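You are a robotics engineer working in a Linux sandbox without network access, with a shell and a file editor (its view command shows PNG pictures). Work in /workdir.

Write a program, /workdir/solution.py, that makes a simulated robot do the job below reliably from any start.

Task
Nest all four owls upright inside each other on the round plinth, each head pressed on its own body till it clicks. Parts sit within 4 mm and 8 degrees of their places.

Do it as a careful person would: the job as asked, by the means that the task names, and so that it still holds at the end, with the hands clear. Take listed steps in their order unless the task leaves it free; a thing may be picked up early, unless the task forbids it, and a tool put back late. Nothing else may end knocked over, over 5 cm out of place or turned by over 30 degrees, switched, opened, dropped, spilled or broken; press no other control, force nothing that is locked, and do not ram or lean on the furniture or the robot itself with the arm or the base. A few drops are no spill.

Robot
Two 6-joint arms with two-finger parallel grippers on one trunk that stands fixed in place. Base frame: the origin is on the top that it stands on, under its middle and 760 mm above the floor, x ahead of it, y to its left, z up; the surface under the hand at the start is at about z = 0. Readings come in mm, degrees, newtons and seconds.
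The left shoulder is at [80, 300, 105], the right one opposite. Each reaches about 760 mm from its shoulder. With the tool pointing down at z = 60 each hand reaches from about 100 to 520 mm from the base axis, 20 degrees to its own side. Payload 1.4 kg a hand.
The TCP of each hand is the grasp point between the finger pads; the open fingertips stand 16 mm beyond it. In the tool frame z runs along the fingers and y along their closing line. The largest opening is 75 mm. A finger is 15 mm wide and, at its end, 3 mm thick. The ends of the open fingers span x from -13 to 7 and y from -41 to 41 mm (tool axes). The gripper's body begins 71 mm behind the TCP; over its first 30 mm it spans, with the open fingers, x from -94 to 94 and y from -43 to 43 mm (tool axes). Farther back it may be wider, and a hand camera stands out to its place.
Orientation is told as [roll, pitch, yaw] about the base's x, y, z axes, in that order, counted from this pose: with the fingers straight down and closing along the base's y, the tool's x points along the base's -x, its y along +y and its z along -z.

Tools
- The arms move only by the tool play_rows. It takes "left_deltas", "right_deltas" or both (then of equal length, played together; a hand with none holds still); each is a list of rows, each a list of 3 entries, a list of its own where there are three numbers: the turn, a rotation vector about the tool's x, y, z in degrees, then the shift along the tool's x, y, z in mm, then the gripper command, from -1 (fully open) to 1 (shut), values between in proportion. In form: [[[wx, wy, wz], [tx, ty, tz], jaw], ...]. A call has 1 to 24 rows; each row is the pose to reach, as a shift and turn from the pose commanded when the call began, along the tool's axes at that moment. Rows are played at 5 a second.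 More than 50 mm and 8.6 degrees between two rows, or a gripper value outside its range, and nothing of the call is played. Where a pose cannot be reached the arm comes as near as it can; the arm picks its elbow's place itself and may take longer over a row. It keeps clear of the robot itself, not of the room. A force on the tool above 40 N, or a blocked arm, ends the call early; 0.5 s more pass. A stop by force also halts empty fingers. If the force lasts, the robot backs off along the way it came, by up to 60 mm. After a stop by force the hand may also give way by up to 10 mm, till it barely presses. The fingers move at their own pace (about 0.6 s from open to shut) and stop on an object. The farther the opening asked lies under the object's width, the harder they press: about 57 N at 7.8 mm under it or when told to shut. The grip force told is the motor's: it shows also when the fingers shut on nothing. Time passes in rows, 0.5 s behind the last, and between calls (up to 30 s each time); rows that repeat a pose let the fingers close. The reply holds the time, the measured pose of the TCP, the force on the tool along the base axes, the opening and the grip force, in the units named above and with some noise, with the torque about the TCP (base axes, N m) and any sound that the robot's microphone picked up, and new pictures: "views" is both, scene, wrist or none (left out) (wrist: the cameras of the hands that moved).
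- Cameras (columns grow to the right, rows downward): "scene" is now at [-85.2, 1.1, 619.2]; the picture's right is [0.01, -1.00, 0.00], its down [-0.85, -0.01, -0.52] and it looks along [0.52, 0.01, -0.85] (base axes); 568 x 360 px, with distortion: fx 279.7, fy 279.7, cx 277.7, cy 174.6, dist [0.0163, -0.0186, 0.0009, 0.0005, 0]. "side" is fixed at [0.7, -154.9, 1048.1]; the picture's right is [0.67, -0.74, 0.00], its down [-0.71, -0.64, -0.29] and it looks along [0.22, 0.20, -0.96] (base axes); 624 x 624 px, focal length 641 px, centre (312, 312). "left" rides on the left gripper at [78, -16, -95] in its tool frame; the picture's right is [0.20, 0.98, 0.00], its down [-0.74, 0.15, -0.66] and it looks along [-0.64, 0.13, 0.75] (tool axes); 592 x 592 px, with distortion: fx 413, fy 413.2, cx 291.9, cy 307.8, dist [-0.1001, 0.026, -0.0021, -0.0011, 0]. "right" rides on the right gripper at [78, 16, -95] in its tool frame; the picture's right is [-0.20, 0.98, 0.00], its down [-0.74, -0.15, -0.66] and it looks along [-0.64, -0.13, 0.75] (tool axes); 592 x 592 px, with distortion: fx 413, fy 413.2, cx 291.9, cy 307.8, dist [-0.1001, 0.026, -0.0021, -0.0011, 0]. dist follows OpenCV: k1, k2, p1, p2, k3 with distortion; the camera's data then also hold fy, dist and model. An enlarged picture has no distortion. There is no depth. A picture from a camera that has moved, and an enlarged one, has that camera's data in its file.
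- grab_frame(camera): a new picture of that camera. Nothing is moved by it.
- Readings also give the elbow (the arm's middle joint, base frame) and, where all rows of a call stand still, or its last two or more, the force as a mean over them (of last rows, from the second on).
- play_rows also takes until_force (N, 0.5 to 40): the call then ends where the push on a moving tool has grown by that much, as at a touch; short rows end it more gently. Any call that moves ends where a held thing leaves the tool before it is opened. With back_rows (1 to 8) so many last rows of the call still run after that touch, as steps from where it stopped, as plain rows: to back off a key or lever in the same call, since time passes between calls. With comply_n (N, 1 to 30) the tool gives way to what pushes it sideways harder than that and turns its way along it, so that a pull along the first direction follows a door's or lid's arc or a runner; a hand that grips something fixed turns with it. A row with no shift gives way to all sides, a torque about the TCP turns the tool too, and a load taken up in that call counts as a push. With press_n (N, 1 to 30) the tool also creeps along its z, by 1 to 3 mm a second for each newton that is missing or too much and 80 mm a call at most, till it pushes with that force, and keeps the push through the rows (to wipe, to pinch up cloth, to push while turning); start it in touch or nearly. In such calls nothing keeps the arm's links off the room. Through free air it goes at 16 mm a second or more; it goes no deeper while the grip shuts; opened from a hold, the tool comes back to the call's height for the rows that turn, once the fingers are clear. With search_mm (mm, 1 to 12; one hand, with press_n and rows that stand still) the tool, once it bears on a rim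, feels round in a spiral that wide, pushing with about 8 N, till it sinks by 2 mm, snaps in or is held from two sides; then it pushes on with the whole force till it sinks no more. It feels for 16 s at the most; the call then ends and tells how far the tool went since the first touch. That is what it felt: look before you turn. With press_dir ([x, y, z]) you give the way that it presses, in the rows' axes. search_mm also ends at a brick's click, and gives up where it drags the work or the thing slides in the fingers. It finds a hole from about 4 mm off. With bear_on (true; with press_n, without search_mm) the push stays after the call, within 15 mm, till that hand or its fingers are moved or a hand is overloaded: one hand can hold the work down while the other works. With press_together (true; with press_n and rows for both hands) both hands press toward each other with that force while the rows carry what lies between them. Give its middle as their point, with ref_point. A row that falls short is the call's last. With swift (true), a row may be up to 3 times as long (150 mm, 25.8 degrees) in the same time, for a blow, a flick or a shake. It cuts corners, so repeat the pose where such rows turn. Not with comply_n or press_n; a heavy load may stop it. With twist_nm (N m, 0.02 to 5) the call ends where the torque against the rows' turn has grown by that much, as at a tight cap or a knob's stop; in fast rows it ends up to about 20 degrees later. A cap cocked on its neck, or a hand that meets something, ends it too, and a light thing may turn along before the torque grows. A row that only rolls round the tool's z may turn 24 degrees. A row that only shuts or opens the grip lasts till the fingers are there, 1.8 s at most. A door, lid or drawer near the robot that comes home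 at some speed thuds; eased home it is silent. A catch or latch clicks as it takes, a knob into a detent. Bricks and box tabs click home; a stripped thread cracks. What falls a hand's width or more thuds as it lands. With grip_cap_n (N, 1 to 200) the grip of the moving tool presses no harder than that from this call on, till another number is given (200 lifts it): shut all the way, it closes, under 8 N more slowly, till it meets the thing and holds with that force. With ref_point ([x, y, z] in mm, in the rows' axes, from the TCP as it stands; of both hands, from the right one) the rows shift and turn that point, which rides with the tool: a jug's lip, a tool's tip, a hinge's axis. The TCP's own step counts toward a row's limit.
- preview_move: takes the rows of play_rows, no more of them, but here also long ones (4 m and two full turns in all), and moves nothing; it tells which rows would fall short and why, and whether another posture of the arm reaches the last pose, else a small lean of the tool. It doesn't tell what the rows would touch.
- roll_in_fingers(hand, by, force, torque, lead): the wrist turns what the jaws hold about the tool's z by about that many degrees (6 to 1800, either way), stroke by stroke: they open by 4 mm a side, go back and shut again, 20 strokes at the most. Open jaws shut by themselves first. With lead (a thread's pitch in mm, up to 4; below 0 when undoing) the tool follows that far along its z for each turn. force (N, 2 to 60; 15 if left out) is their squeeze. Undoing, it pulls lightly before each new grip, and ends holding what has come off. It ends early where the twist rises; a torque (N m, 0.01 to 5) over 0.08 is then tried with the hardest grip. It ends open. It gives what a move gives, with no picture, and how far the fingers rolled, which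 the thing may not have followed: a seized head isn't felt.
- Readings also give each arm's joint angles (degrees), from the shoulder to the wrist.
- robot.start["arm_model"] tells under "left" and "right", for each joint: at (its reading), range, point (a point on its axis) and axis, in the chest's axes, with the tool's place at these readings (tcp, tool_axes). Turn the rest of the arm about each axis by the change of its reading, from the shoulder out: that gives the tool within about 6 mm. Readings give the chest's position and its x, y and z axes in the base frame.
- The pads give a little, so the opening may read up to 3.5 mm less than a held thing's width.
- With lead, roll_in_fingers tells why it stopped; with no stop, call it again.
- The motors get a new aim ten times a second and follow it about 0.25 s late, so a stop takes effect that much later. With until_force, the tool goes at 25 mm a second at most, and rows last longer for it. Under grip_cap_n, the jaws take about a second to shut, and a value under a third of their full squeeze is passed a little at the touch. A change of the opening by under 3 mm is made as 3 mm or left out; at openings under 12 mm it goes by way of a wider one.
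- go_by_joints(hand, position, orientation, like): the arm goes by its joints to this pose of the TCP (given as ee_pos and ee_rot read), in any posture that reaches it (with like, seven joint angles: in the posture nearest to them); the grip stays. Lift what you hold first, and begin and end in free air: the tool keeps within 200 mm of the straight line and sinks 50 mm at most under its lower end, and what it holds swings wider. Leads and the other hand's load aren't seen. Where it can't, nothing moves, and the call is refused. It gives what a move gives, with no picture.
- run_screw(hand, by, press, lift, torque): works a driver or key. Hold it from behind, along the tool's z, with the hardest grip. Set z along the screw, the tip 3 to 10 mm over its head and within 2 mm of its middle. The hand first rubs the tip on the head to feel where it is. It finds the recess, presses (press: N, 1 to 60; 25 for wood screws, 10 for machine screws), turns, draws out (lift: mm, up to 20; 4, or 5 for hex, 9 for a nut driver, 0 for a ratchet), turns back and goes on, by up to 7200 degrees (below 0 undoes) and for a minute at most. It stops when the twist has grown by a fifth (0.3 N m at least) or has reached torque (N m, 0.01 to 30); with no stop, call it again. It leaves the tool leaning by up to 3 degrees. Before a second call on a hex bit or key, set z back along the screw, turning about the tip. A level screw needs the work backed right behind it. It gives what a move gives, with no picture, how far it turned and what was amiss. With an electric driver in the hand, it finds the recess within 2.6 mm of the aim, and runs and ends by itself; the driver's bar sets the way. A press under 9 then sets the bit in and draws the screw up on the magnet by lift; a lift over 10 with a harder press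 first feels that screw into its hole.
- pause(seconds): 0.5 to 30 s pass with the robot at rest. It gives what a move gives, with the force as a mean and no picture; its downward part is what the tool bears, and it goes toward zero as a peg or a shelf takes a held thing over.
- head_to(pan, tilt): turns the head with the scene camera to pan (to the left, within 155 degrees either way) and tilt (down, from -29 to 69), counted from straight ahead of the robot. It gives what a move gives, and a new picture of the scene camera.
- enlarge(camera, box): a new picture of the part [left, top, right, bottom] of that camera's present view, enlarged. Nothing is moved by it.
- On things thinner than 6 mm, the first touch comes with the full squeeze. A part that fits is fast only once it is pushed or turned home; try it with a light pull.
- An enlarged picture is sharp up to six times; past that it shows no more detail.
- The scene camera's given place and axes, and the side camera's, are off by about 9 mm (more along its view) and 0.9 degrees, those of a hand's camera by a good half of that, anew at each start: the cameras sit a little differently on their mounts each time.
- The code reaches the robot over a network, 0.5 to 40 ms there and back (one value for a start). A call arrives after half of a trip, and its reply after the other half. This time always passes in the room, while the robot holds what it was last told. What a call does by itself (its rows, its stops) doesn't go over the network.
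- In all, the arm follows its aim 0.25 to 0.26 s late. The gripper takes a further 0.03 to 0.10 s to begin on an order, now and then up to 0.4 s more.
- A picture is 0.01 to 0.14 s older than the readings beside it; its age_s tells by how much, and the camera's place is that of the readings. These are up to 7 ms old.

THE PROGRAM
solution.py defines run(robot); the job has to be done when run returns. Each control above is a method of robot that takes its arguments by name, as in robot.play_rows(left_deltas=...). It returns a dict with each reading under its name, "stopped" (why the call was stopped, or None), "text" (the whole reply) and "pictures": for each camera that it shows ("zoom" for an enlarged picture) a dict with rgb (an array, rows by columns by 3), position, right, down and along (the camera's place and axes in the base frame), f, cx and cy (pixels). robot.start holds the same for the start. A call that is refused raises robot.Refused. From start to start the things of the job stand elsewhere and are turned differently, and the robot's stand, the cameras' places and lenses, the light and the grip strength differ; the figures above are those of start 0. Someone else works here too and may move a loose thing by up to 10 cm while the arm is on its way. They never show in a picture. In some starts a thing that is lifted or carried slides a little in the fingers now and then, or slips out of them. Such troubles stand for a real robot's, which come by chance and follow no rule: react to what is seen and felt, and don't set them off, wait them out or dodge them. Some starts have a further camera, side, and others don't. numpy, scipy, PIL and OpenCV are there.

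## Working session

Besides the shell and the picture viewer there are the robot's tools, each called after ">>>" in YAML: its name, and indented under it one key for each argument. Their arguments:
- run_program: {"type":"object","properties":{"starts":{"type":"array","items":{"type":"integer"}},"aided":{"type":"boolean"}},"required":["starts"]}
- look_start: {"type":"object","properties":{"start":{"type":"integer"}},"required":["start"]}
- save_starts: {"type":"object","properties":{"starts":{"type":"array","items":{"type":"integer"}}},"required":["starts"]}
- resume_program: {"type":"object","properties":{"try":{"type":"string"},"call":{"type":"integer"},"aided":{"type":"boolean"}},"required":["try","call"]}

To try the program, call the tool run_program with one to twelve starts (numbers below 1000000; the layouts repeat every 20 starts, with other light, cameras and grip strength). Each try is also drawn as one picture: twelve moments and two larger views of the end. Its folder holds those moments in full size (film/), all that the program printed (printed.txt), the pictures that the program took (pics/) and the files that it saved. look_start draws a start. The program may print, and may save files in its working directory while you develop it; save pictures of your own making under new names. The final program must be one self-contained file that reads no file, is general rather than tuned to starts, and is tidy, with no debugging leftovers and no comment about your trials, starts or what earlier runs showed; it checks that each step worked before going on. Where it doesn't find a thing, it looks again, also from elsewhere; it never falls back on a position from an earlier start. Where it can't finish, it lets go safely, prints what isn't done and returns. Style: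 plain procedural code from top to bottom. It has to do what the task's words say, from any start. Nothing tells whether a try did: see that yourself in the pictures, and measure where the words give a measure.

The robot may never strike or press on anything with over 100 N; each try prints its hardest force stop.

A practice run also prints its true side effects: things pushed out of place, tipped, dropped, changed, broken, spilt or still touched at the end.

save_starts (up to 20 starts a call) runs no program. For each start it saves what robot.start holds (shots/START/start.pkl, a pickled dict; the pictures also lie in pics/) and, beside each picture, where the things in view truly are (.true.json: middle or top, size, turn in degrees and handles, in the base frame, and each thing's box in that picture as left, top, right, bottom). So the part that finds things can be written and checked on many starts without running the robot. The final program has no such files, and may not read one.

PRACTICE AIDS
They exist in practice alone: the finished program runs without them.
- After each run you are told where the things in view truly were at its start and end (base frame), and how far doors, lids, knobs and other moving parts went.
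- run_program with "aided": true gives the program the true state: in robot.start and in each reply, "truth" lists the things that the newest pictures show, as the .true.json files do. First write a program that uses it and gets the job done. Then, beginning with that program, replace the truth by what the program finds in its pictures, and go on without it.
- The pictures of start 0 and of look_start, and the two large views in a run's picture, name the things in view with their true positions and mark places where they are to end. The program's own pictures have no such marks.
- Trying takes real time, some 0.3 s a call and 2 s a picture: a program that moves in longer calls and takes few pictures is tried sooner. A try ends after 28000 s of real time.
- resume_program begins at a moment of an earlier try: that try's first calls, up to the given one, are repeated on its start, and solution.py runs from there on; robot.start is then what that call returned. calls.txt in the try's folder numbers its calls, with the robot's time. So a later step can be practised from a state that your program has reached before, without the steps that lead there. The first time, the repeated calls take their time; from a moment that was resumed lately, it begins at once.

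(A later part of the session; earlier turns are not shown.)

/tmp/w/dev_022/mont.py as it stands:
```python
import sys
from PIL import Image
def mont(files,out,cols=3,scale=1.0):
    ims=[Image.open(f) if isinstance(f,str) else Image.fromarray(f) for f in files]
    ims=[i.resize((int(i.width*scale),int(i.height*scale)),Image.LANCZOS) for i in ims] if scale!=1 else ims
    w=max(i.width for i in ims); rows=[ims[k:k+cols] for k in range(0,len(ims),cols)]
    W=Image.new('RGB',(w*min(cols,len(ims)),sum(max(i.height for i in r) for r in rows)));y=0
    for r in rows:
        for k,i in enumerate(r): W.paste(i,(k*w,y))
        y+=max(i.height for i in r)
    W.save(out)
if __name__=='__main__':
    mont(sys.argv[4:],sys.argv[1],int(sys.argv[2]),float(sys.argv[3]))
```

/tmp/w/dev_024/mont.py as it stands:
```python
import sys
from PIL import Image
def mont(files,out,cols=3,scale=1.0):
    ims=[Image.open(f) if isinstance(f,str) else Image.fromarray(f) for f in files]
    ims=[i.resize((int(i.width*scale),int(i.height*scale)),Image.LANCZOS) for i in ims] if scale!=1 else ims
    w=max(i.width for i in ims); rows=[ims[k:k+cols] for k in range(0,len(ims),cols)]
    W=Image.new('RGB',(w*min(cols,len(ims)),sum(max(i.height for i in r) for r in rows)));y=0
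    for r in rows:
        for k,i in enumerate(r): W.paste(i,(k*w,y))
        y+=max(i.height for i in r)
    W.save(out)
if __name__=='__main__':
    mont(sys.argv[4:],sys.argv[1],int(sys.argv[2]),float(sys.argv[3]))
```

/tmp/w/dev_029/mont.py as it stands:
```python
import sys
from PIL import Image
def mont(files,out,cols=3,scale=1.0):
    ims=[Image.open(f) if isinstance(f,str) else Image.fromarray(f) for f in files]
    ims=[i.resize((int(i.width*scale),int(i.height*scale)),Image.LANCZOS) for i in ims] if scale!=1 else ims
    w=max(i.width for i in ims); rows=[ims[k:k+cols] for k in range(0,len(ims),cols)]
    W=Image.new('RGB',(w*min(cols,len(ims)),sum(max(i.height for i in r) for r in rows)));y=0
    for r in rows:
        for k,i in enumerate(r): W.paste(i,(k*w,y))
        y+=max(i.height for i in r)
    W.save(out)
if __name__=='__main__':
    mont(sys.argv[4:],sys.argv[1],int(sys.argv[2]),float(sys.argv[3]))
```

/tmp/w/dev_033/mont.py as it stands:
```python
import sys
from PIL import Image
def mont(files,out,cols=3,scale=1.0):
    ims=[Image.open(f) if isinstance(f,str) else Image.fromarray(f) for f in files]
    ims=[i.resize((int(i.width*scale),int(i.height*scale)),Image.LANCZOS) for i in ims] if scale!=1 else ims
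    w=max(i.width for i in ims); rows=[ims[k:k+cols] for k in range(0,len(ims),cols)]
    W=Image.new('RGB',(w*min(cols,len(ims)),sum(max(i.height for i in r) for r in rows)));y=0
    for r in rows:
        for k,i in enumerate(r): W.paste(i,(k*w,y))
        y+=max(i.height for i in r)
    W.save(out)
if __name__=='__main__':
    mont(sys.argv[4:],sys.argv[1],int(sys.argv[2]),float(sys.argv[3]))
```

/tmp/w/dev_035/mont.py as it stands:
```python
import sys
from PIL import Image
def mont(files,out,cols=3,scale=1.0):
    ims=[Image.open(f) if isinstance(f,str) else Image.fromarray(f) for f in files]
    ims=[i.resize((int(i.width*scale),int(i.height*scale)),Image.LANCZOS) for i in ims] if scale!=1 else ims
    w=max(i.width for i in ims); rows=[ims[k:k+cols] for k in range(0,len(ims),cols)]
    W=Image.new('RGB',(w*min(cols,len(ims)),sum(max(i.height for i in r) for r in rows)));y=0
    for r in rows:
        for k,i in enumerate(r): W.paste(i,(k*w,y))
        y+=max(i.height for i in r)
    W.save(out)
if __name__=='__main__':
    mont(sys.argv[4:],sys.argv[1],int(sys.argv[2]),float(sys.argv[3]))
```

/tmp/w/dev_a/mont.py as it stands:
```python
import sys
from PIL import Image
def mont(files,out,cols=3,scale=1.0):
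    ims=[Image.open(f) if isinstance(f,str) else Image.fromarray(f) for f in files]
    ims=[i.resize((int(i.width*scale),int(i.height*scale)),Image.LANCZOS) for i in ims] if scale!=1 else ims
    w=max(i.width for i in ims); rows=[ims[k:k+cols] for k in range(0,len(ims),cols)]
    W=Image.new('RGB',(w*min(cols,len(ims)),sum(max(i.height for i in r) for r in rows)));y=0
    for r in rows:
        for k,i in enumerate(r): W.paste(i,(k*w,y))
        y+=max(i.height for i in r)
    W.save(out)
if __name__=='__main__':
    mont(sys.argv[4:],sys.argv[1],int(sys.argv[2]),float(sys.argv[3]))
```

>>> run_program:
  starts: [210,211,212,213,214,215,216,217,218,219]

```text
start 210: the program ran to its end; ended at 439 s after 540 calls; force stops 0; side effects: none; picture: runs/040_start210/film.png
truly, at the start (base frame, mm): large owl body middle [337.0, -407.0, 30.0], turned -45.0 degrees; medium owl body middle [181.0, -318.0, 28.0], turned -164.0 degrees; small owl body middle [311.0, -241.0, 18.0], turned -163.0 degrees; baby owl middle [196.0, -405.0, 30.0], turned -139.0 degrees; large owl head middle [192.0, 131.0, 35.0], turned -110.0 degrees; medium owl head middle [183.0, -34.0, 30.0], turned -83.0 degrees; small owl head middle [164.0, 21.0, 25.0], turned -72.0 degrees; milk jug middle [395.0, 255.0, 50.0], turned -170.0 degrees; poetry book middle [300.0, -660.0, 33.0], turned 85.0 degrees; travel book middle [300.0, -660.0, 12.0], turned 98.0 degrees; teapot lid middle [549.0, 133.0, 129.0], turned 110.0 degrees; kettle middle [457.0, 403.0, 114.0], turned 165.0 degrees; teapot middle [550.0, 130.0, 59.0], turned 110.0 degrees; kettle lid middle [484.0, 396.0, 215.0], turned to -0.0 degrees (shut 0.0, open 82.0); kettle base middle [487.0,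 395.0, 12.0], turned 165.0 degrees; water jug middle [240.0, 470.0, 105.0], turned 110.0 degrees
truly, at the end (base frame, mm): large owl body middle [250.0, -139.0, 37.0], turned 17.0 degrees; medium owl body middle [250.0, -140.0, 37.0], turned -61.0 degrees; small owl body middle [250.0, -139.0, 37.0], turned 171.0 degrees; baby owl middle [249.0, -139.0, 47.0], turned -19.0 degrees; large owl head middle [250.0, -139.0, 84.0], turned -139.0 degrees; medium owl head middle [250.0, -140.0, 75.0], turned -113.0 degrees; small owl head middle [250.0, -139.0, 66.0], turned -105.0 degrees; kettle lid middle [484.0, 396.0, 215.0], turned to -0.0 degrees (shut 0.0, open 82.0); water jug middle [240.0, 470.0, 105.0], turned 110.0 degrees; kettle middle [457.0, 403.0, 114.0], turned 165.0 degrees; owl body board middle [250.0, -367.0, 4.0], turned -88.0 degrees; kettle switch middle [459.0, 503.0, 38.0], turned to 0.0 degrees (shut 0.0, open 14.0); milk jug middle [395.0, 255.0, 50.0], turned -170.0 degrees; poetry book middle [300.0, -660.0, 33.0], turned 85.0 degrees; leaflet middle [568.0, -354.0, 133.0], turned -87.0 degrees; kettle base middle [487.0, 395.0, 12.0], turned 165.0 degrees
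truly, parts that move: kettle lid turns from 0 (shut) to 82 (open) degrees: -0 at the start, -0 to -0 on the way, -0 at the end; kettle switch turns from 0 (shut) to 14 (open) degrees: 0 at the start, 0 to 0 on the way, 0 at the end
small head: the small head is not where it was
All four owls are nested, and each head has clicked.

start 211: the program ran to its end; ended at 427 s after 546 calls; force stops 0; side effects: none; picture: runs/040_start211/film.png
truly, at the start (base frame, mm): large owl body middle [271.0, -248.0, 32.0], turned 159.0 degrees; medium owl body middle [211.0, -128.0, 24.0], turned 173.0 degrees; small owl body middle [340.0, -140.0, 24.0], turned -90.0 degrees; baby owl middle [278.0, -159.0, 30.0], turned -103.0 degrees; large owl head middle [258.0, 300.0, 35.0], turned -173.0 degrees; medium owl head middle [264.0, 101.0, 27.0], turned 31.0 degrees; small owl head middle [188.0, 232.0, 22.0], turned -31.0 degrees; milk jug middle [445.0, 405.0, 50.0], turned -170.0 degrees; owl body board middle [300.0, -185.0, 4.0], turned -90.0 degrees; teapot lid middle [599.0, 283.0, 129.0], turned 110.0 degrees; owl head board middle [237.0, 215.0, 4.0], turned -90.0 degrees; teapot middle [600.0, 280.0, 59.0], turned 110.0 degrees; leaflet middle [602.0, -199.0, 133.0], turned -92.0 degrees; poetry book middle [350.0, -510.0, 33.0], turned 85.0 degrees; travel book middle [350.0, -510.0, 12.0], turned 98.0 degrees; sugar bowl lid middle [530.0, 80.0, 76.0], turned 90.0 degrees
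truly, at the end (base frame, mm): large owl body middle [301.0, 10.0, 37.0], turned -172.0 degrees; medium owl body middle [301.0, 10.0, 37.0], turned 131.0 degrees; small owl body middle [301.0, 11.0, 37.0], turned -76.0 degrees; baby owl middle [300.0, 12.0, 47.0], turned -82.0 degrees; large owl head middle [301.0, 10.0, 84.0], turned 128.0 degrees; medium owl head middle [301.0, 10.0, 75.0], turned 29.0 degrees; small owl head middle [301.0, 11.0, 66.0], turned -108.0 degrees; kettle lid middle [534.0, 546.0, 215.0], turned to -0.0 degrees (shut 0.0, open 82.0); water jug middle [290.0, 620.0, 105.0], turned 110.0 degrees; poetry book middle [350.0, -510.0, 33.0], turned 85.0 degrees; travel book middle [350.0, -510.0, 12.0], turned 98.0 degrees; milk jug middle [445.0, 405.0, 50.0], turned -170.0 degrees; kettle middle [507.0, 553.0, 114.0], turned 165.0 degrees; owl head board middle [237.0, 215.0, 4.0], turned -90.0 degrees; owl body board middle [300.0, -185.0, 4.0], turned -90.0 degrees; teapot lid middle [599.0, 283.0, 129.0], turned 110.0 degrees
truly, parts that move: kettle lid turns from 0 (shut) to 82 (open) degrees: -0 at the start, -0 to -0 on the way, -0 at the end
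small head: it is not in its place
All four owls are nested, and each head has clicked.

start 212: the program ran to its end; ended at 434 s after 513 calls; force stops 0; side effects: none; picture: runs/040_start212/film.png
truly, at the start (base frame, mm): large owl body middle [226.0, -429.0, 32.0], turned 106.0 degrees; medium owl body middle [189.0, -302.0, 28.0], turned -106.0 degrees; small owl body middle [279.0, -304.0, 24.0], turned 3.0 degrees; baby owl middle [208.0, -205.0, 12.0], turned 0.0 degrees; large owl head middle [218.0, 168.0, 32.0], turned -132.0 degrees; medium owl head middle [192.0, -46.0, 30.0], turned 21.0 degrees; small owl head middle [153.0, 49.0, 25.0], turned 116.0 degrees; milk jug middle [395.0, 255.0, 50.0], turned -170.0 degrees; leaflet middle [578.0, -351.0, 133.0], turned -94.0 degrees; owl body board middle [257.0, -336.0, 4.0], turned -83.0 degrees; teapot lid middle [549.0, 133.0, 129.0], turned 110.0 degrees; kettle middle [457.0, 403.0, 114.0], turned 165.0 degrees; teapot middle [550.0, 130.0, 59.0], turned 110.0 degrees; kettle lid middle [484.0, 396.0, 215.0], turned to -0.0 degrees (shut 0.0, open 82.0); kettle base middle [487.0, 395.0, 12.0], turned 165.0 degrees; owl plinth middle [250.0, -140.0, 9.0], turned -90.0 degrees
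truly, at the end (base frame, mm): large owl body middle [250.0, -139.0, 37.0], turned -162.0 degrees; medium owl body middle [250.0, -140.0, 37.0], turned -30.0 degrees; small owl body middle [250.0, -140.0, 37.0], turned 45.0 degrees; baby owl middle [250.0, -139.0, 47.0], turned -130.0 degrees; large owl head middle [250.0, -139.0, 84.0], turned 169.0 degrees; medium owl head middle [250.0, -140.0, 75.0], turned -9.0 degrees; small owl head middle [250.0, -140.0, 66.0], turned 130.0 degrees; kettle lid middle [484.0, 396.0, 215.0], turned to -0.0 degrees (shut 0.0, open 82.0); water jug middle [240.0, 470.0, 105.0], turned 110.0 degrees; kettle middle [457.0, 403.0, 114.0], turned 165.0 degrees; owl body board middle [257.0, -336.0, 4.0], turned -83.0 degrees; kettle switch middle [459.0, 503.0, 38.0], turned to 0.0 degrees (shut 0.0, open 14.0); milk jug middle [395.0, 255.0, 50.0], turned -170.0 degrees; poetry book middle [300.0, -660.0, 33.0], turned 85.0 degrees; leaflet middle [578.0, -351.0, 133.0], turned -94.0 degrees; travel book middle [300.0, -660.0, 12.0], turned 98.0 degrees
truly, parts that move: kettle lid turns from 0 (shut) to 82 (open) degrees: -0 at the start, -0 to -0 on the way, -0 at the end; kettle switch turns from 0 (shut) to 14 (open) degrees: 0 at the start, 0 to 0 on the way, 0 at the end
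All four owls are nested, and each head has clicked.

start 213: the program ran to its end; ended at 398 s after 477 calls; force stops 0; side effects: none; picture: runs/040_start213/film.png
truly, at the start (base frame, mm): large owl body middle [378.0, -225.0, 32.0], turned 128.0 degrees; medium owl body middle [332.0, -322.0, 28.0], turned 137.0 degrees; small owl body middle [257.0, -318.0, 24.0], turned -15.0 degrees; baby owl middle [254.0, -249.0, 30.0], turned -36.0 degrees; large owl head middle [215.0, 211.0, 35.0], turned -23.0 degrees; medium owl head middle [257.0, 57.0, 28.0], turned -139.0 degrees; small owl head middle [212.0, 135.0, 25.0], turned -135.0 degrees; milk jug middle [445.0, 355.0, 50.0], turned -170.0 degrees; owl body board middle [305.0, -230.0, 4.0], turned -86.0 degrees; leaflet middle [587.0, -258.0, 133.0], turned -90.0 degrees; teapot lid middle [599.0, 233.0, 129.0], turned 110.0 degrees; teapot middle [600.0, 230.0, 59.0], turned 110.0 degrees; owl head board middle [230.0, 169.0, 4.0], turned -89.0 degrees; kettle middle [507.0, 503.0, 114.0], turned 165.0 degrees; kettle lid middle [534.0, 496.0, 215.0], turned to -0.0 degrees (shut 0.0, open 82.0); kettle base middle [537.0, 495.0, 12.0], turned 165.0 degrees
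truly, at the end (base frame, mm): large owl body middle [301.0, -40.0, 37.0], turned 158.0 degrees; medium owl body middle [301.0, -41.0, 37.0], turned -177.0 degrees; small owl body middle [300.0, -41.0, 37.0], turned 51.0 degrees; baby owl middle [302.0, -42.0, 47.0], turned 7.0 degrees; large owl head middle [301.0, -40.0, 84.0], turned -83.0 degrees; medium owl head middle [301.0, -41.0, 75.0], turned -154.0 degrees; small owl head middle [300.0, -41.0, 66.0], turned -120.0 degrees; water jug middle [290.0, 570.0, 105.0], turned 110.0 degrees; kettle lid middle [534.0, 496.0, 215.0], turned to -0.0 degrees (shut 0.0, open 82.0); poetry book middle [350.0, -560.0, 33.0], turned 85.0 degrees; milk jug middle [445.0, 355.0, 50.0], turned -170.0 degrees; kettle middle [507.0, 503.0, 114.0], turned 165.0 degrees; travel book middle [350.0, -560.0, 12.0], turned 98.0 degrees; owl body board middle [305.0, -230.0, 4.0], turned -86.0 degrees; owl head board middle [230.0, 169.0, 4.0], turned -89.0 degrees; kettle switch middle [509.0, 603.0, 38.0], turned to 0.0 degrees (shut 0.0, open 14.0)
truly, parts that move: kettle lid turns from 0 (shut) to 82 (open) degrees: -0 at the start, -0 to -0 on the way, -0 at the end; kettle switch turns from 0 (shut) to 14 (open) degrees: 0 at the start, 0 to 0 on the way, 0 at the end
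All four owls are nested, and each head has clicked.

start 214: the program ran to its end; ended at 359 s after 450 calls; force stops 0; side effects: none; picture: runs/040_start214/film.png
truly, at the start (base frame, mm): large owl body middle [316.0, -177.0, 32.0], turned 156.0 degrees; medium owl body middle [160.0, -213.0, 24.0], turned 89.0 degrees; small owl body middle [183.0, -143.0, 24.0], turned -170.0 degrees; baby owl middle [229.0, -168.0, 30.0], turned 93.0 degrees; large owl head middle [196.0, 254.0, 35.0], turned -77.0 degrees; medium owl head middle [227.0, 67.0, 28.0], turned 21.0 degrees; small owl head middle [144.0, 158.0, 23.0], turned 42.0 degrees; milk jug middle [395.0, 355.0, 50.0], turned -170.0 degrees; teapot lid middle [549.0, 233.0, 129.0], turned 110.0 degrees; leaflet middle [565.0, -241.0, 133.0], turned -90.0 degrees; teapot middle [550.0, 230.0, 59.0], turned 110.0 degrees; owl body board middle [250.0, -235.0, 4.0], turned -90.0 degrees; kettle middle [457.0, 503.0, 114.0], turned 165.0 degrees; kettle lid middle [484.0, 496.0, 215.0], turned to -0.0 degrees (shut 0.0, open 82.0); kettle base middle [487.0, 495.0, 12.0], turned 165.0 degrees; owl head board middle [187.0, 165.0, 4.0], turned -90.0 degrees
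truly, at the end (base frame, mm): large owl body middle [250.0, -39.0, 37.0], turned -173.0 degrees; medium owl body middle [251.0, -40.0, 37.0], turned 160.0 degrees; small owl body middle [251.0, -40.0, 37.0], turned -170.0 degrees; baby owl middle [252.0, -40.0, 47.0], turned 107.0 degrees; large owl head middle [250.0, -39.0, 84.0], turned -169.0 degrees; medium owl head middle [251.0, -40.0, 75.0], turned 9.0 degrees; small owl head middle [251.0, -40.0, 66.0], turned 102.0 degrees; kettle lid middle [484.0, 496.0, 215.0], turned to -0.0 degrees (shut 0.0, open 82.0); water jug middle [240.0, 570.0, 105.0], turned 110.0 degrees; kettle middle [457.0, 503.0, 114.0], turned 165.0 degrees; poetry book middle [300.0, -560.0, 33.0], turned 85.0 degrees; milk jug middle [395.0, 355.0, 50.0], turned -170.0 degrees; travel book middle [300.0, -560.0, 12.0], turned 98.0 degrees; owl body board middle [250.0, -235.0, 4.0], turned -90.0 degrees; kettle switch middle [459.0, 603.0, 38.0], turned to 0.0 degrees (shut 0.0, open 14.0); teapot lid middle [549.0, 233.0, 129.0], turned 110.0 degrees
truly, parts that move: kettle lid turns from 0 (shut) to 82 (open) degrees: -0 at the start, -0 to -0 on the way, -0 at the end; kettle switch turns from 0 (shut) to 14 (open) degrees: 0 at the start, 0 to 0 on the way, 0 at the end
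All four owls are nested, and each head has clicked.

start 215: the program ran to its end; ended at 426 s after 526 calls; force stops 0; side effects: none; picture: runs/040_start215/film.png
truly, at the start (base frame, mm): large owl body middle [341.0, -219.0, 32.0], turned 100.0 degrees; medium owl body middle [240.0, -198.0, 28.0], turned -121.0 degrees; small owl body middle [329.0, -57.0, 24.0], turned -101.0 degrees; baby owl middle [372.0, -136.0, 30.0], turned -132.0 degrees; large owl head middle [189.0, 386.0, 31.0], turned -109.0 degrees; medium owl head middle [254.0, 196.0, 30.0], turned -63.0 degrees; small owl head middle [224.0, 277.0, 25.0], turned -84.0 degrees; milk jug middle [445.0, 455.0, 50.0], turned -170.0 degrees; poetry book middle [350.0, -460.0, 33.0], turned 85.0 degrees; owl head board middle [237.0, 265.0, 4.0], turned -90.0 degrees; travel book middle [350.0, -460.0, 12.0], turned 98.0 degrees; teapot lid middle [599.0, 333.0, 129.0], turned 110.0 degrees; sugar bowl lid middle [530.0, 130.0, 76.0], turned 90.0 degrees; teapot middle [600.0, 330.0, 59.0], turned 110.0 degrees; owl body board middle [303.0, -132.0, 4.0], turned -91.0 degrees; sugar bowl middle [530.0, 130.0, 33.0], turned 90.0 degrees
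truly, at the end (base frame, mm): large owl body middle [300.0, 60.0, 37.0], turned 144.0 degrees; medium owl body middle [300.0, 60.0, 37.0], turned -80.0 degrees; small owl body middle [299.0, 60.0, 37.0], turned -82.0 degrees; baby owl middle [298.0, 59.0, 47.0], turned -101.0 degrees; large owl head middle [300.0, 60.0, 84.0], turned 134.0 degrees; medium owl head middle [300.0, 60.0, 75.0], turned -78.0 degrees; small owl head middle [299.0, 60.0, 66.0], turned -144.0 degrees; poetry book middle [350.0, -460.0, 33.0], turned 85.0 degrees; kettle lid middle [534.0, 596.0, 215.0], turned to -0.0 degrees (shut 0.0, open 82.0); travel book middle [350.0, -460.0, 12.0], turned 98.0 degrees; water jug middle [290.0, 670.0, 105.0], turned 110.0 degrees; milk jug middle [445.0, 455.0, 50.0], turned -170.0 degrees; owl head board middle [237.0, 265.0, 4.0], turned -90.0 degrees; kettle middle [507.0, 603.0, 114.0], turned 165.0 degrees; teapot lid middle [599.0, 333.0, 129.0], turned 110.0 degrees
truly, parts that move: kettle lid turns from 0 (shut) to 82 (open) degrees: -0 at the start, -0 to -0 on the way, -0 at the end
All four owls are nested, and each head has clicked.

start 216: the program ran to its end; ended at 436 s after 543 calls; force stops 0; side effects: none; picture: runs/040_start216/film.png
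truly, at the start (base frame, mm): large owl body middle [257.0, -140.0, 32.0], turned -77.0 degrees; medium owl body middle [274.0, 33.0, 28.0], turned -46.0 degrees; small owl body middle [408.0, -88.0, 18.0], turned -81.0 degrees; baby owl middle [261.0, -41.0, 30.0], turned 175.0 degrees; large owl head middle [212.0, 440.0, 35.0], turned -86.0 degrees; medium owl head middle [223.0, 287.0, 30.0], turned -86.0 degrees; small owl head middle [218.0, 359.0, 25.0], turned -86.0 degrees; poetry book middle [350.0, -360.0, 33.0], turned 85.0 degrees; travel book middle [350.0, -360.0, 12.0], turned 98.0 degrees; sugar bowl lid middle [530.0, 230.0, 76.0], turned 90.0 degrees; sugar bowl middle [530.0, 230.0, 33.0], turned 90.0 degrees; owl plinth middle [300.0, 160.0, 9.0], turned -90.0 degrees; owl head board middle [217.0, 365.0, 4.0], turned -86.0 degrees; teapot lid middle [599.0, 433.0, 129.0], turned 110.0 degrees; teapot middle [600.0, 430.0, 59.0], turned 110.0 degrees; milk jug middle [445.0, 555.0, 50.0], turned -170.0 degrees
truly, at the end (base frame, mm): large owl body middle [301.0, 160.0, 37.0], turned -47.0 degrees; medium owl body middle [300.0, 160.0, 37.0], turned -31.0 degrees; small owl body middle [301.0, 160.0, 37.0], turned 47.0 degrees; baby owl middle [301.0, 159.0, 47.0], turned 13.0 degrees; large owl head middle [301.0, 160.0, 84.0], turned -131.0 degrees; medium owl head middle [300.0, 160.0, 75.0], turned -139.0 degrees; poetry book middle [350.0, -360.0, 33.0], turned 85.0 degrees; travel book middle [350.0, -360.0, 12.0], turned 98.0 degrees; owl head board middle [217.0, 365.0, 4.0], turned -86.0 degrees; milk jug middle [445.0, 555.0, 50.0], turned -170.0 degrees; kettle lid middle [534.0, 696.0, 215.0], turned to -0.0 degrees (shut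 0.0, open 82.0); teapot lid middle [599.0, 433.0, 129.0], turned 110.0 degrees; napkin middle [329.0, -640.0, 2.0], its own corners [[437.0, -734.0, 1.0], [437.0, -728.0, 2.0], [430.0, -730.0, 3.0], [427.0, -733.0, 4.0]], 26% lying open; water jug middle [290.0, 770.0, 105.0], turned 110.0 degrees; sugar bowl lid middle [530.0, 230.0, 76.0], turned 90.0 degrees; owl plinth middle [300.0, 160.0, 9.0], turned -90.0 degrees
truly, parts that move: kettle lid turns from 0 (shut) to 82 (open) degrees: -0 at the start, -0 to -0 on the way, -0 at the end
baby: the baby is not where it was
All four owls are nested, and each head has clicked.

start 217: the program ran to its end; ended at 424 s after 516 calls; force stops 0; side effects: none; picture: runs/040_start217/film.png
truly, at the start (base frame, mm): large owl body middle [311.0, -239.0, 30.0], turned 170.0 degrees; medium owl body middle [196.0, -28.0, 25.0], turned -58.0 degrees; small owl body middle [295.0, -46.0, 24.0], turned 47.0 degrees; baby owl middle [240.0, -172.0, 30.0], turned -78.0 degrees; large owl head middle [235.0, 356.0, 32.0], turned 155.0 degrees; medium owl head middle [187.0, 187.0, 30.0], turned -90.0 degrees; small owl head middle [144.0, 252.0, 23.0], turned -6.0 degrees; teapot lid middle [549.0, 333.0, 129.0], turned 110.0 degrees; teapot middle [550.0, 330.0, 59.0], turned 110.0 degrees; milk jug middle [395.0, 455.0, 50.0], turned -170.0 degrees; sugar bowl lid middle [480.0, 130.0, 76.0], turned 90.0 degrees; leaflet middle [550.0, -165.0, 133.0], turned -88.0 degrees; sugar bowl middle [480.0, 130.0, 33.0], turned 90.0 degrees; poetry book middle [300.0, -460.0, 33.0], turned 85.0 degrees; travel book middle [300.0, -460.0, 12.0], turned 98.0 degrees; owl head board middle [187.0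, 265.0, 4.0], turned -90.0 degrees
truly, at the end (base frame, mm): large owl body middle [251.0, 61.0, 37.0], turned -116.0 degrees; medium owl body middle [251.0, 62.0, 37.0], turned -71.0 degrees; small owl body middle [250.0, 62.0, 37.0], turned 60.0 degrees; baby owl middle [250.0, 63.0, 47.0], turned -47.0 degrees; large owl head middle [251.0, 61.0, 84.0], turned 80.0 degrees; medium owl head middle [251.0, 61.0, 75.0], turned -137.0 degrees; small owl head middle [250.0, 62.0, 66.0], turned -53.0 degrees; kettle lid middle [484.0, 596.0, 215.0], turned to -0.0 degrees (shut 0.0, open 82.0); poetry book middle [300.0, -460.0, 33.0], turned 85.0 degrees; milk jug middle [395.0, 455.0, 50.0], turned -170.0 degrees; travel book middle [300.0, -460.0, 12.0], turned 98.0 degrees; water jug middle [240.0, 670.0, 105.0], turned 110.0 degrees; teapot lid middle [549.0, 333.0, 129.0], turned 110.0 degrees; kettle middle [457.0, 603.0, 114.0], turned 165.0 degrees; owl head board middle [187.0, 265.0, 4.0], turned -90.0 degrees; teapot middle [550.0, 330.0, 59.0], turned 110.0 degrees
truly, parts that move: kettle lid turns from 0 (shut) to 82 (open) degrees: -0 at the start, -0 to -0 on the way, -0 at the end
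All four owls are nested, and each head has clicked.

start 218: the program ran to its end; ended at 387 s after 512 calls; force stops 0; side effects: none; picture: runs/040_start218/film.png
truly, at the start (base frame, mm): large owl body middle [346.0, -281.0, 32.0], turned 16.0 degrees; medium owl body middle [232.0, -231.0, 25.0], turned -126.0 degrees; small owl body middle [373.0, -176.0, 24.0], turned 24.0 degrees; baby owl middle [267.0, -336.0, 30.0], turned 8.0 degrees; large owl head middle [283.0, 246.0, 33.0], turned 119.0 degrees; medium owl head middle [272.0, 85.0, 27.0], turned 104.0 degrees; small owl head middle [251.0, 175.0, 25.0], turned 177.0 degrees; milk jug middle [445.0, 355.0, 50.0], turned -170.0 degrees; owl body board middle [318.0, -251.0, 4.0], turned -96.0 degrees; leaflet middle [582.0, -249.0, 133.0], turned -89.0 degrees; teapot lid middle [599.0, 233.0, 129.0], turned 110.0 degrees; teapot middle [600.0, 230.0, 59.0], turned 110.0 degrees; owl head board middle [232.0, 164.0, 4.0], turned -95.0 degrees; kettle middle [507.0, 503.0, 114.0], turned 165.0 degrees; kettle lid middle [534.0, 496.0, 215.0], turned to -0.0 degrees (shut 0.0, open 82.0); kettle base middle [537.0, 495.0, 12.0], turned 165.0 degrees
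truly, at the end (base frame, mm): large owl body middle [299.0, -40.0, 37.0], turned 64.0 degrees; medium owl body middle [299.0, -40.0, 37.0], turned -162.0 degrees; small owl body middle [299.0, -40.0, 37.0], turned 57.0 degrees; baby owl middle [298.0, -41.0, 47.0], turned 68.0 degrees; large owl head middle [299.0, -40.0, 84.0], turned 90.0 degrees; medium owl head middle [299.0, -40.0, 75.0], turned 90.0 degrees; small owl head middle [299.0, -40.0, 66.0], turned 147.0 degrees; water jug middle [290.0, 570.0, 105.0], turned 110.0 degrees; kettle lid middle [534.0, 496.0, 215.0], turned to -0.0 degrees (shut 0.0, open 82.0); poetry book middle [350.0, -560.0, 33.0], turned 85.0 degrees; milk jug middle [445.0, 355.0, 50.0], turned -170.0 degrees; kettle middle [507.0, 503.0, 114.0], turned 165.0 degrees; travel book middle [350.0, -560.0, 12.0], turned 98.0 degrees; owl body board middle [318.0, -251.0, 4.0], turned -96.0 degrees; kettle switch middle [509.0, 603.0, 38.0], turned to 0.0 degrees (shut 0.0, open 14.0); owl head board middle [232.0, 164.0, 4.0], turned -95.0 degrees
truly, parts that move: kettle lid turns from 0 (shut) to 82 (open) degrees: -0 at the start, -0 to -0 on the way, -0 at the end; kettle switch turns from 0 (shut) to 14 (open) degrees: 0 at the start, 0 to 0 on the way, 0 at the end
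All four owls are nested, and each head has clicked.

start 219: the program ran to its end; ended at 369 s after 466 calls; force stops 0; side effects: none; picture: runs/040_start219/film.png
truly, at the start (base frame, mm): large owl body middle [313.0, -350.0, 32.0], turned 180.0 degrees; medium owl body middle [202.0, -225.0, 28.0], turned -172.0 degrees; small owl body middle [269.0, -288.0, 24.0], turned -2.0 degrees; baby owl middle [263.0, -236.0, 30.0], turned 128.0 degrees; large owl head middle [234.0, 172.0, 33.0], turned 174.0 degrees; medium owl head middle [176.0, 20.0, 30.0], turned -94.0 degrees; small owl head middle [192.0, 81.0, 25.0], turned 60.0 degrees; milk jug middle [395.0, 305.0, 50.0], turned -170.0 degrees; leaflet middle [560.0, -305.0, 133.0], turned -90.0 degrees; kettle middle [457.0, 453.0, 114.0], turned 165.0 degrees; owl body board middle [251.0, -263.0, 4.0], turned -89.0 degrees; teapot lid middle [549.0, 183.0, 129.0], turned 110.0 degrees; kettle lid middle [484.0, 446.0, 215.0], turned to -0.0 degrees (shut 0.0, open 82.0); kettle base middle [487.0, 445.0, 12.0], turned 165.0 degrees; teapot middle [550.0, 180.0, 59.0], turned 110.0 degrees; water jug middle [240.0, 520.0, 105.0], turned 110.0 degrees
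truly, at the end (base frame, mm): large owl body middle [251.0, -89.0, 37.0], turned -114.0 degrees; medium owl body middle [251.0, -89.0, 37.0], turned -123.0 degrees; small owl body middle [251.0, -88.0, 37.0], turned 86.0 degrees; baby owl middle [250.0, -89.0, 47.0], turned 153.0 degrees; large owl head middle [251.0, -89.0, 84.0], turned 144.0 degrees; medium owl head middle [251.0, -89.0, 75.0], turned -96.0 degrees; small owl head middle [251.0, -88.0, 66.0], turned 71.0 degrees; kettle lid middle [484.0, 446.0, 215.0], turned to -0.0 degrees (shut 0.0, open 82.0); water jug middle [240.0, 520.0, 105.0], turned 110.0 degrees; kettle middle [457.0, 453.0, 114.0], turned 165.0 degrees; milk jug middle [395.0, 305.0, 50.0], turned -170.0 degrees; poetry book middle [300.0, -610.0, 33.0], turned 85.0 degrees; owl body board middle [251.0, -263.0, 4.0], turned -89.0 degrees; kettle switch middle [459.0, 553.0, 38.0], turned to 0.0 degrees (shut 0.0, open 14.0); travel book middle [300.0, -610.0, 12.0], turned 98.0 degrees; kettle base middle [487.0, 445.0, 12.0], turned 165.0 degrees
truly, parts that move: kettle lid turns from 0 (shut) to 82 (open) degrees: -0 at the start, -0 to -0 on the way, -0 at the end; kettle switch turns from 0 (shut) to 14 (open) degrees: 0 at the start, 0 to 0 on the way, 0 at the end
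All four owls are nested, and each head has clicked.
```

View /workdir/runs/040_start216/film.png

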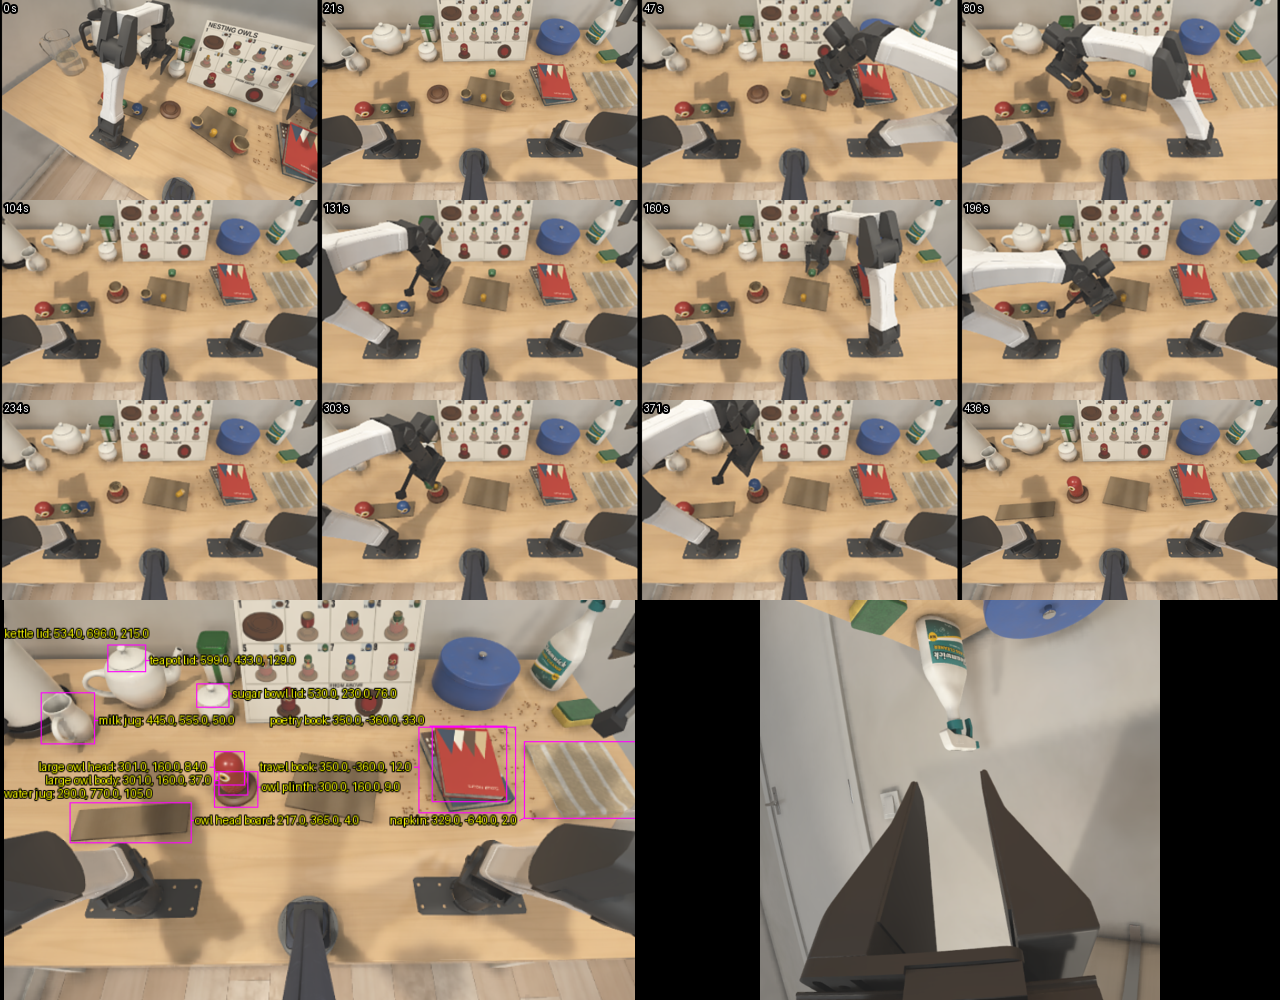

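```bash
cd /workdir/dev; P=/workdir/runs/040_start216/pics; ls $P | grep png | sed 's/_zoom.png//; s/.png//' | tr '\n' ' ' | cut -c380-900
```

```text
0 314 318 323 329 331 337 341 344 355 359_scene 360 361 362 363 368 372 376 381 388 390 393 396 400 406 409 411 424 428_scene 429 430 431 432 437 441 444 449 455 458 462 464 470 474 479 485 489 491 502 506_scene 507 508 509 510 511 516 520 525 529 535 537 544 547 552 554 560 563 565 578 
```

```bash
cd /workdir/dev; P=/workdir/runs/040_start216/pics; ls $P | grep png | sed 's/_zoom.png//; s/.png//' | tr '\n' ' ' | cut -c190-385; python - <<'E'
import glob,sys
sys.path.insert(0,'/workdir/dev')
from mont import mont
from PIL import Image
import numpy as np, cv2
P='/workdir/runs/040_start216/pics/'
fs=[f for f in sorted(glob.glob(P+'*.png')) if 225<=int(f.split('/')[-1][:3])<=313 and 'scene' not in f]+[P+'%d_zoom.png'%n for n in (406,424,479,502)]
ims=[]
for f in fs:
    im=cv2.imread(f)[...,::-1].copy(); im=cv2.resize(im,(200,200*im.shape[0]//im.shape[1]),interpolation=cv2.INTER_AREA)
    cv2.putText(im,f.split('/')[-1][:3],(3,16),0,0.55,(255,255,255),2); ims.append(im)
mont(ims,'/tmp/w/m.png',7,1)
E
```

```text
158 167 169 175 180_scene 181 182 183 184 185 186 192 196 200 208 230_scene 231 232 233 234 239 243 249 254 260 263 267 270 276 281_scene 282 283 284 285 290 294 301_scene 302 303 304 305 310 314 
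```

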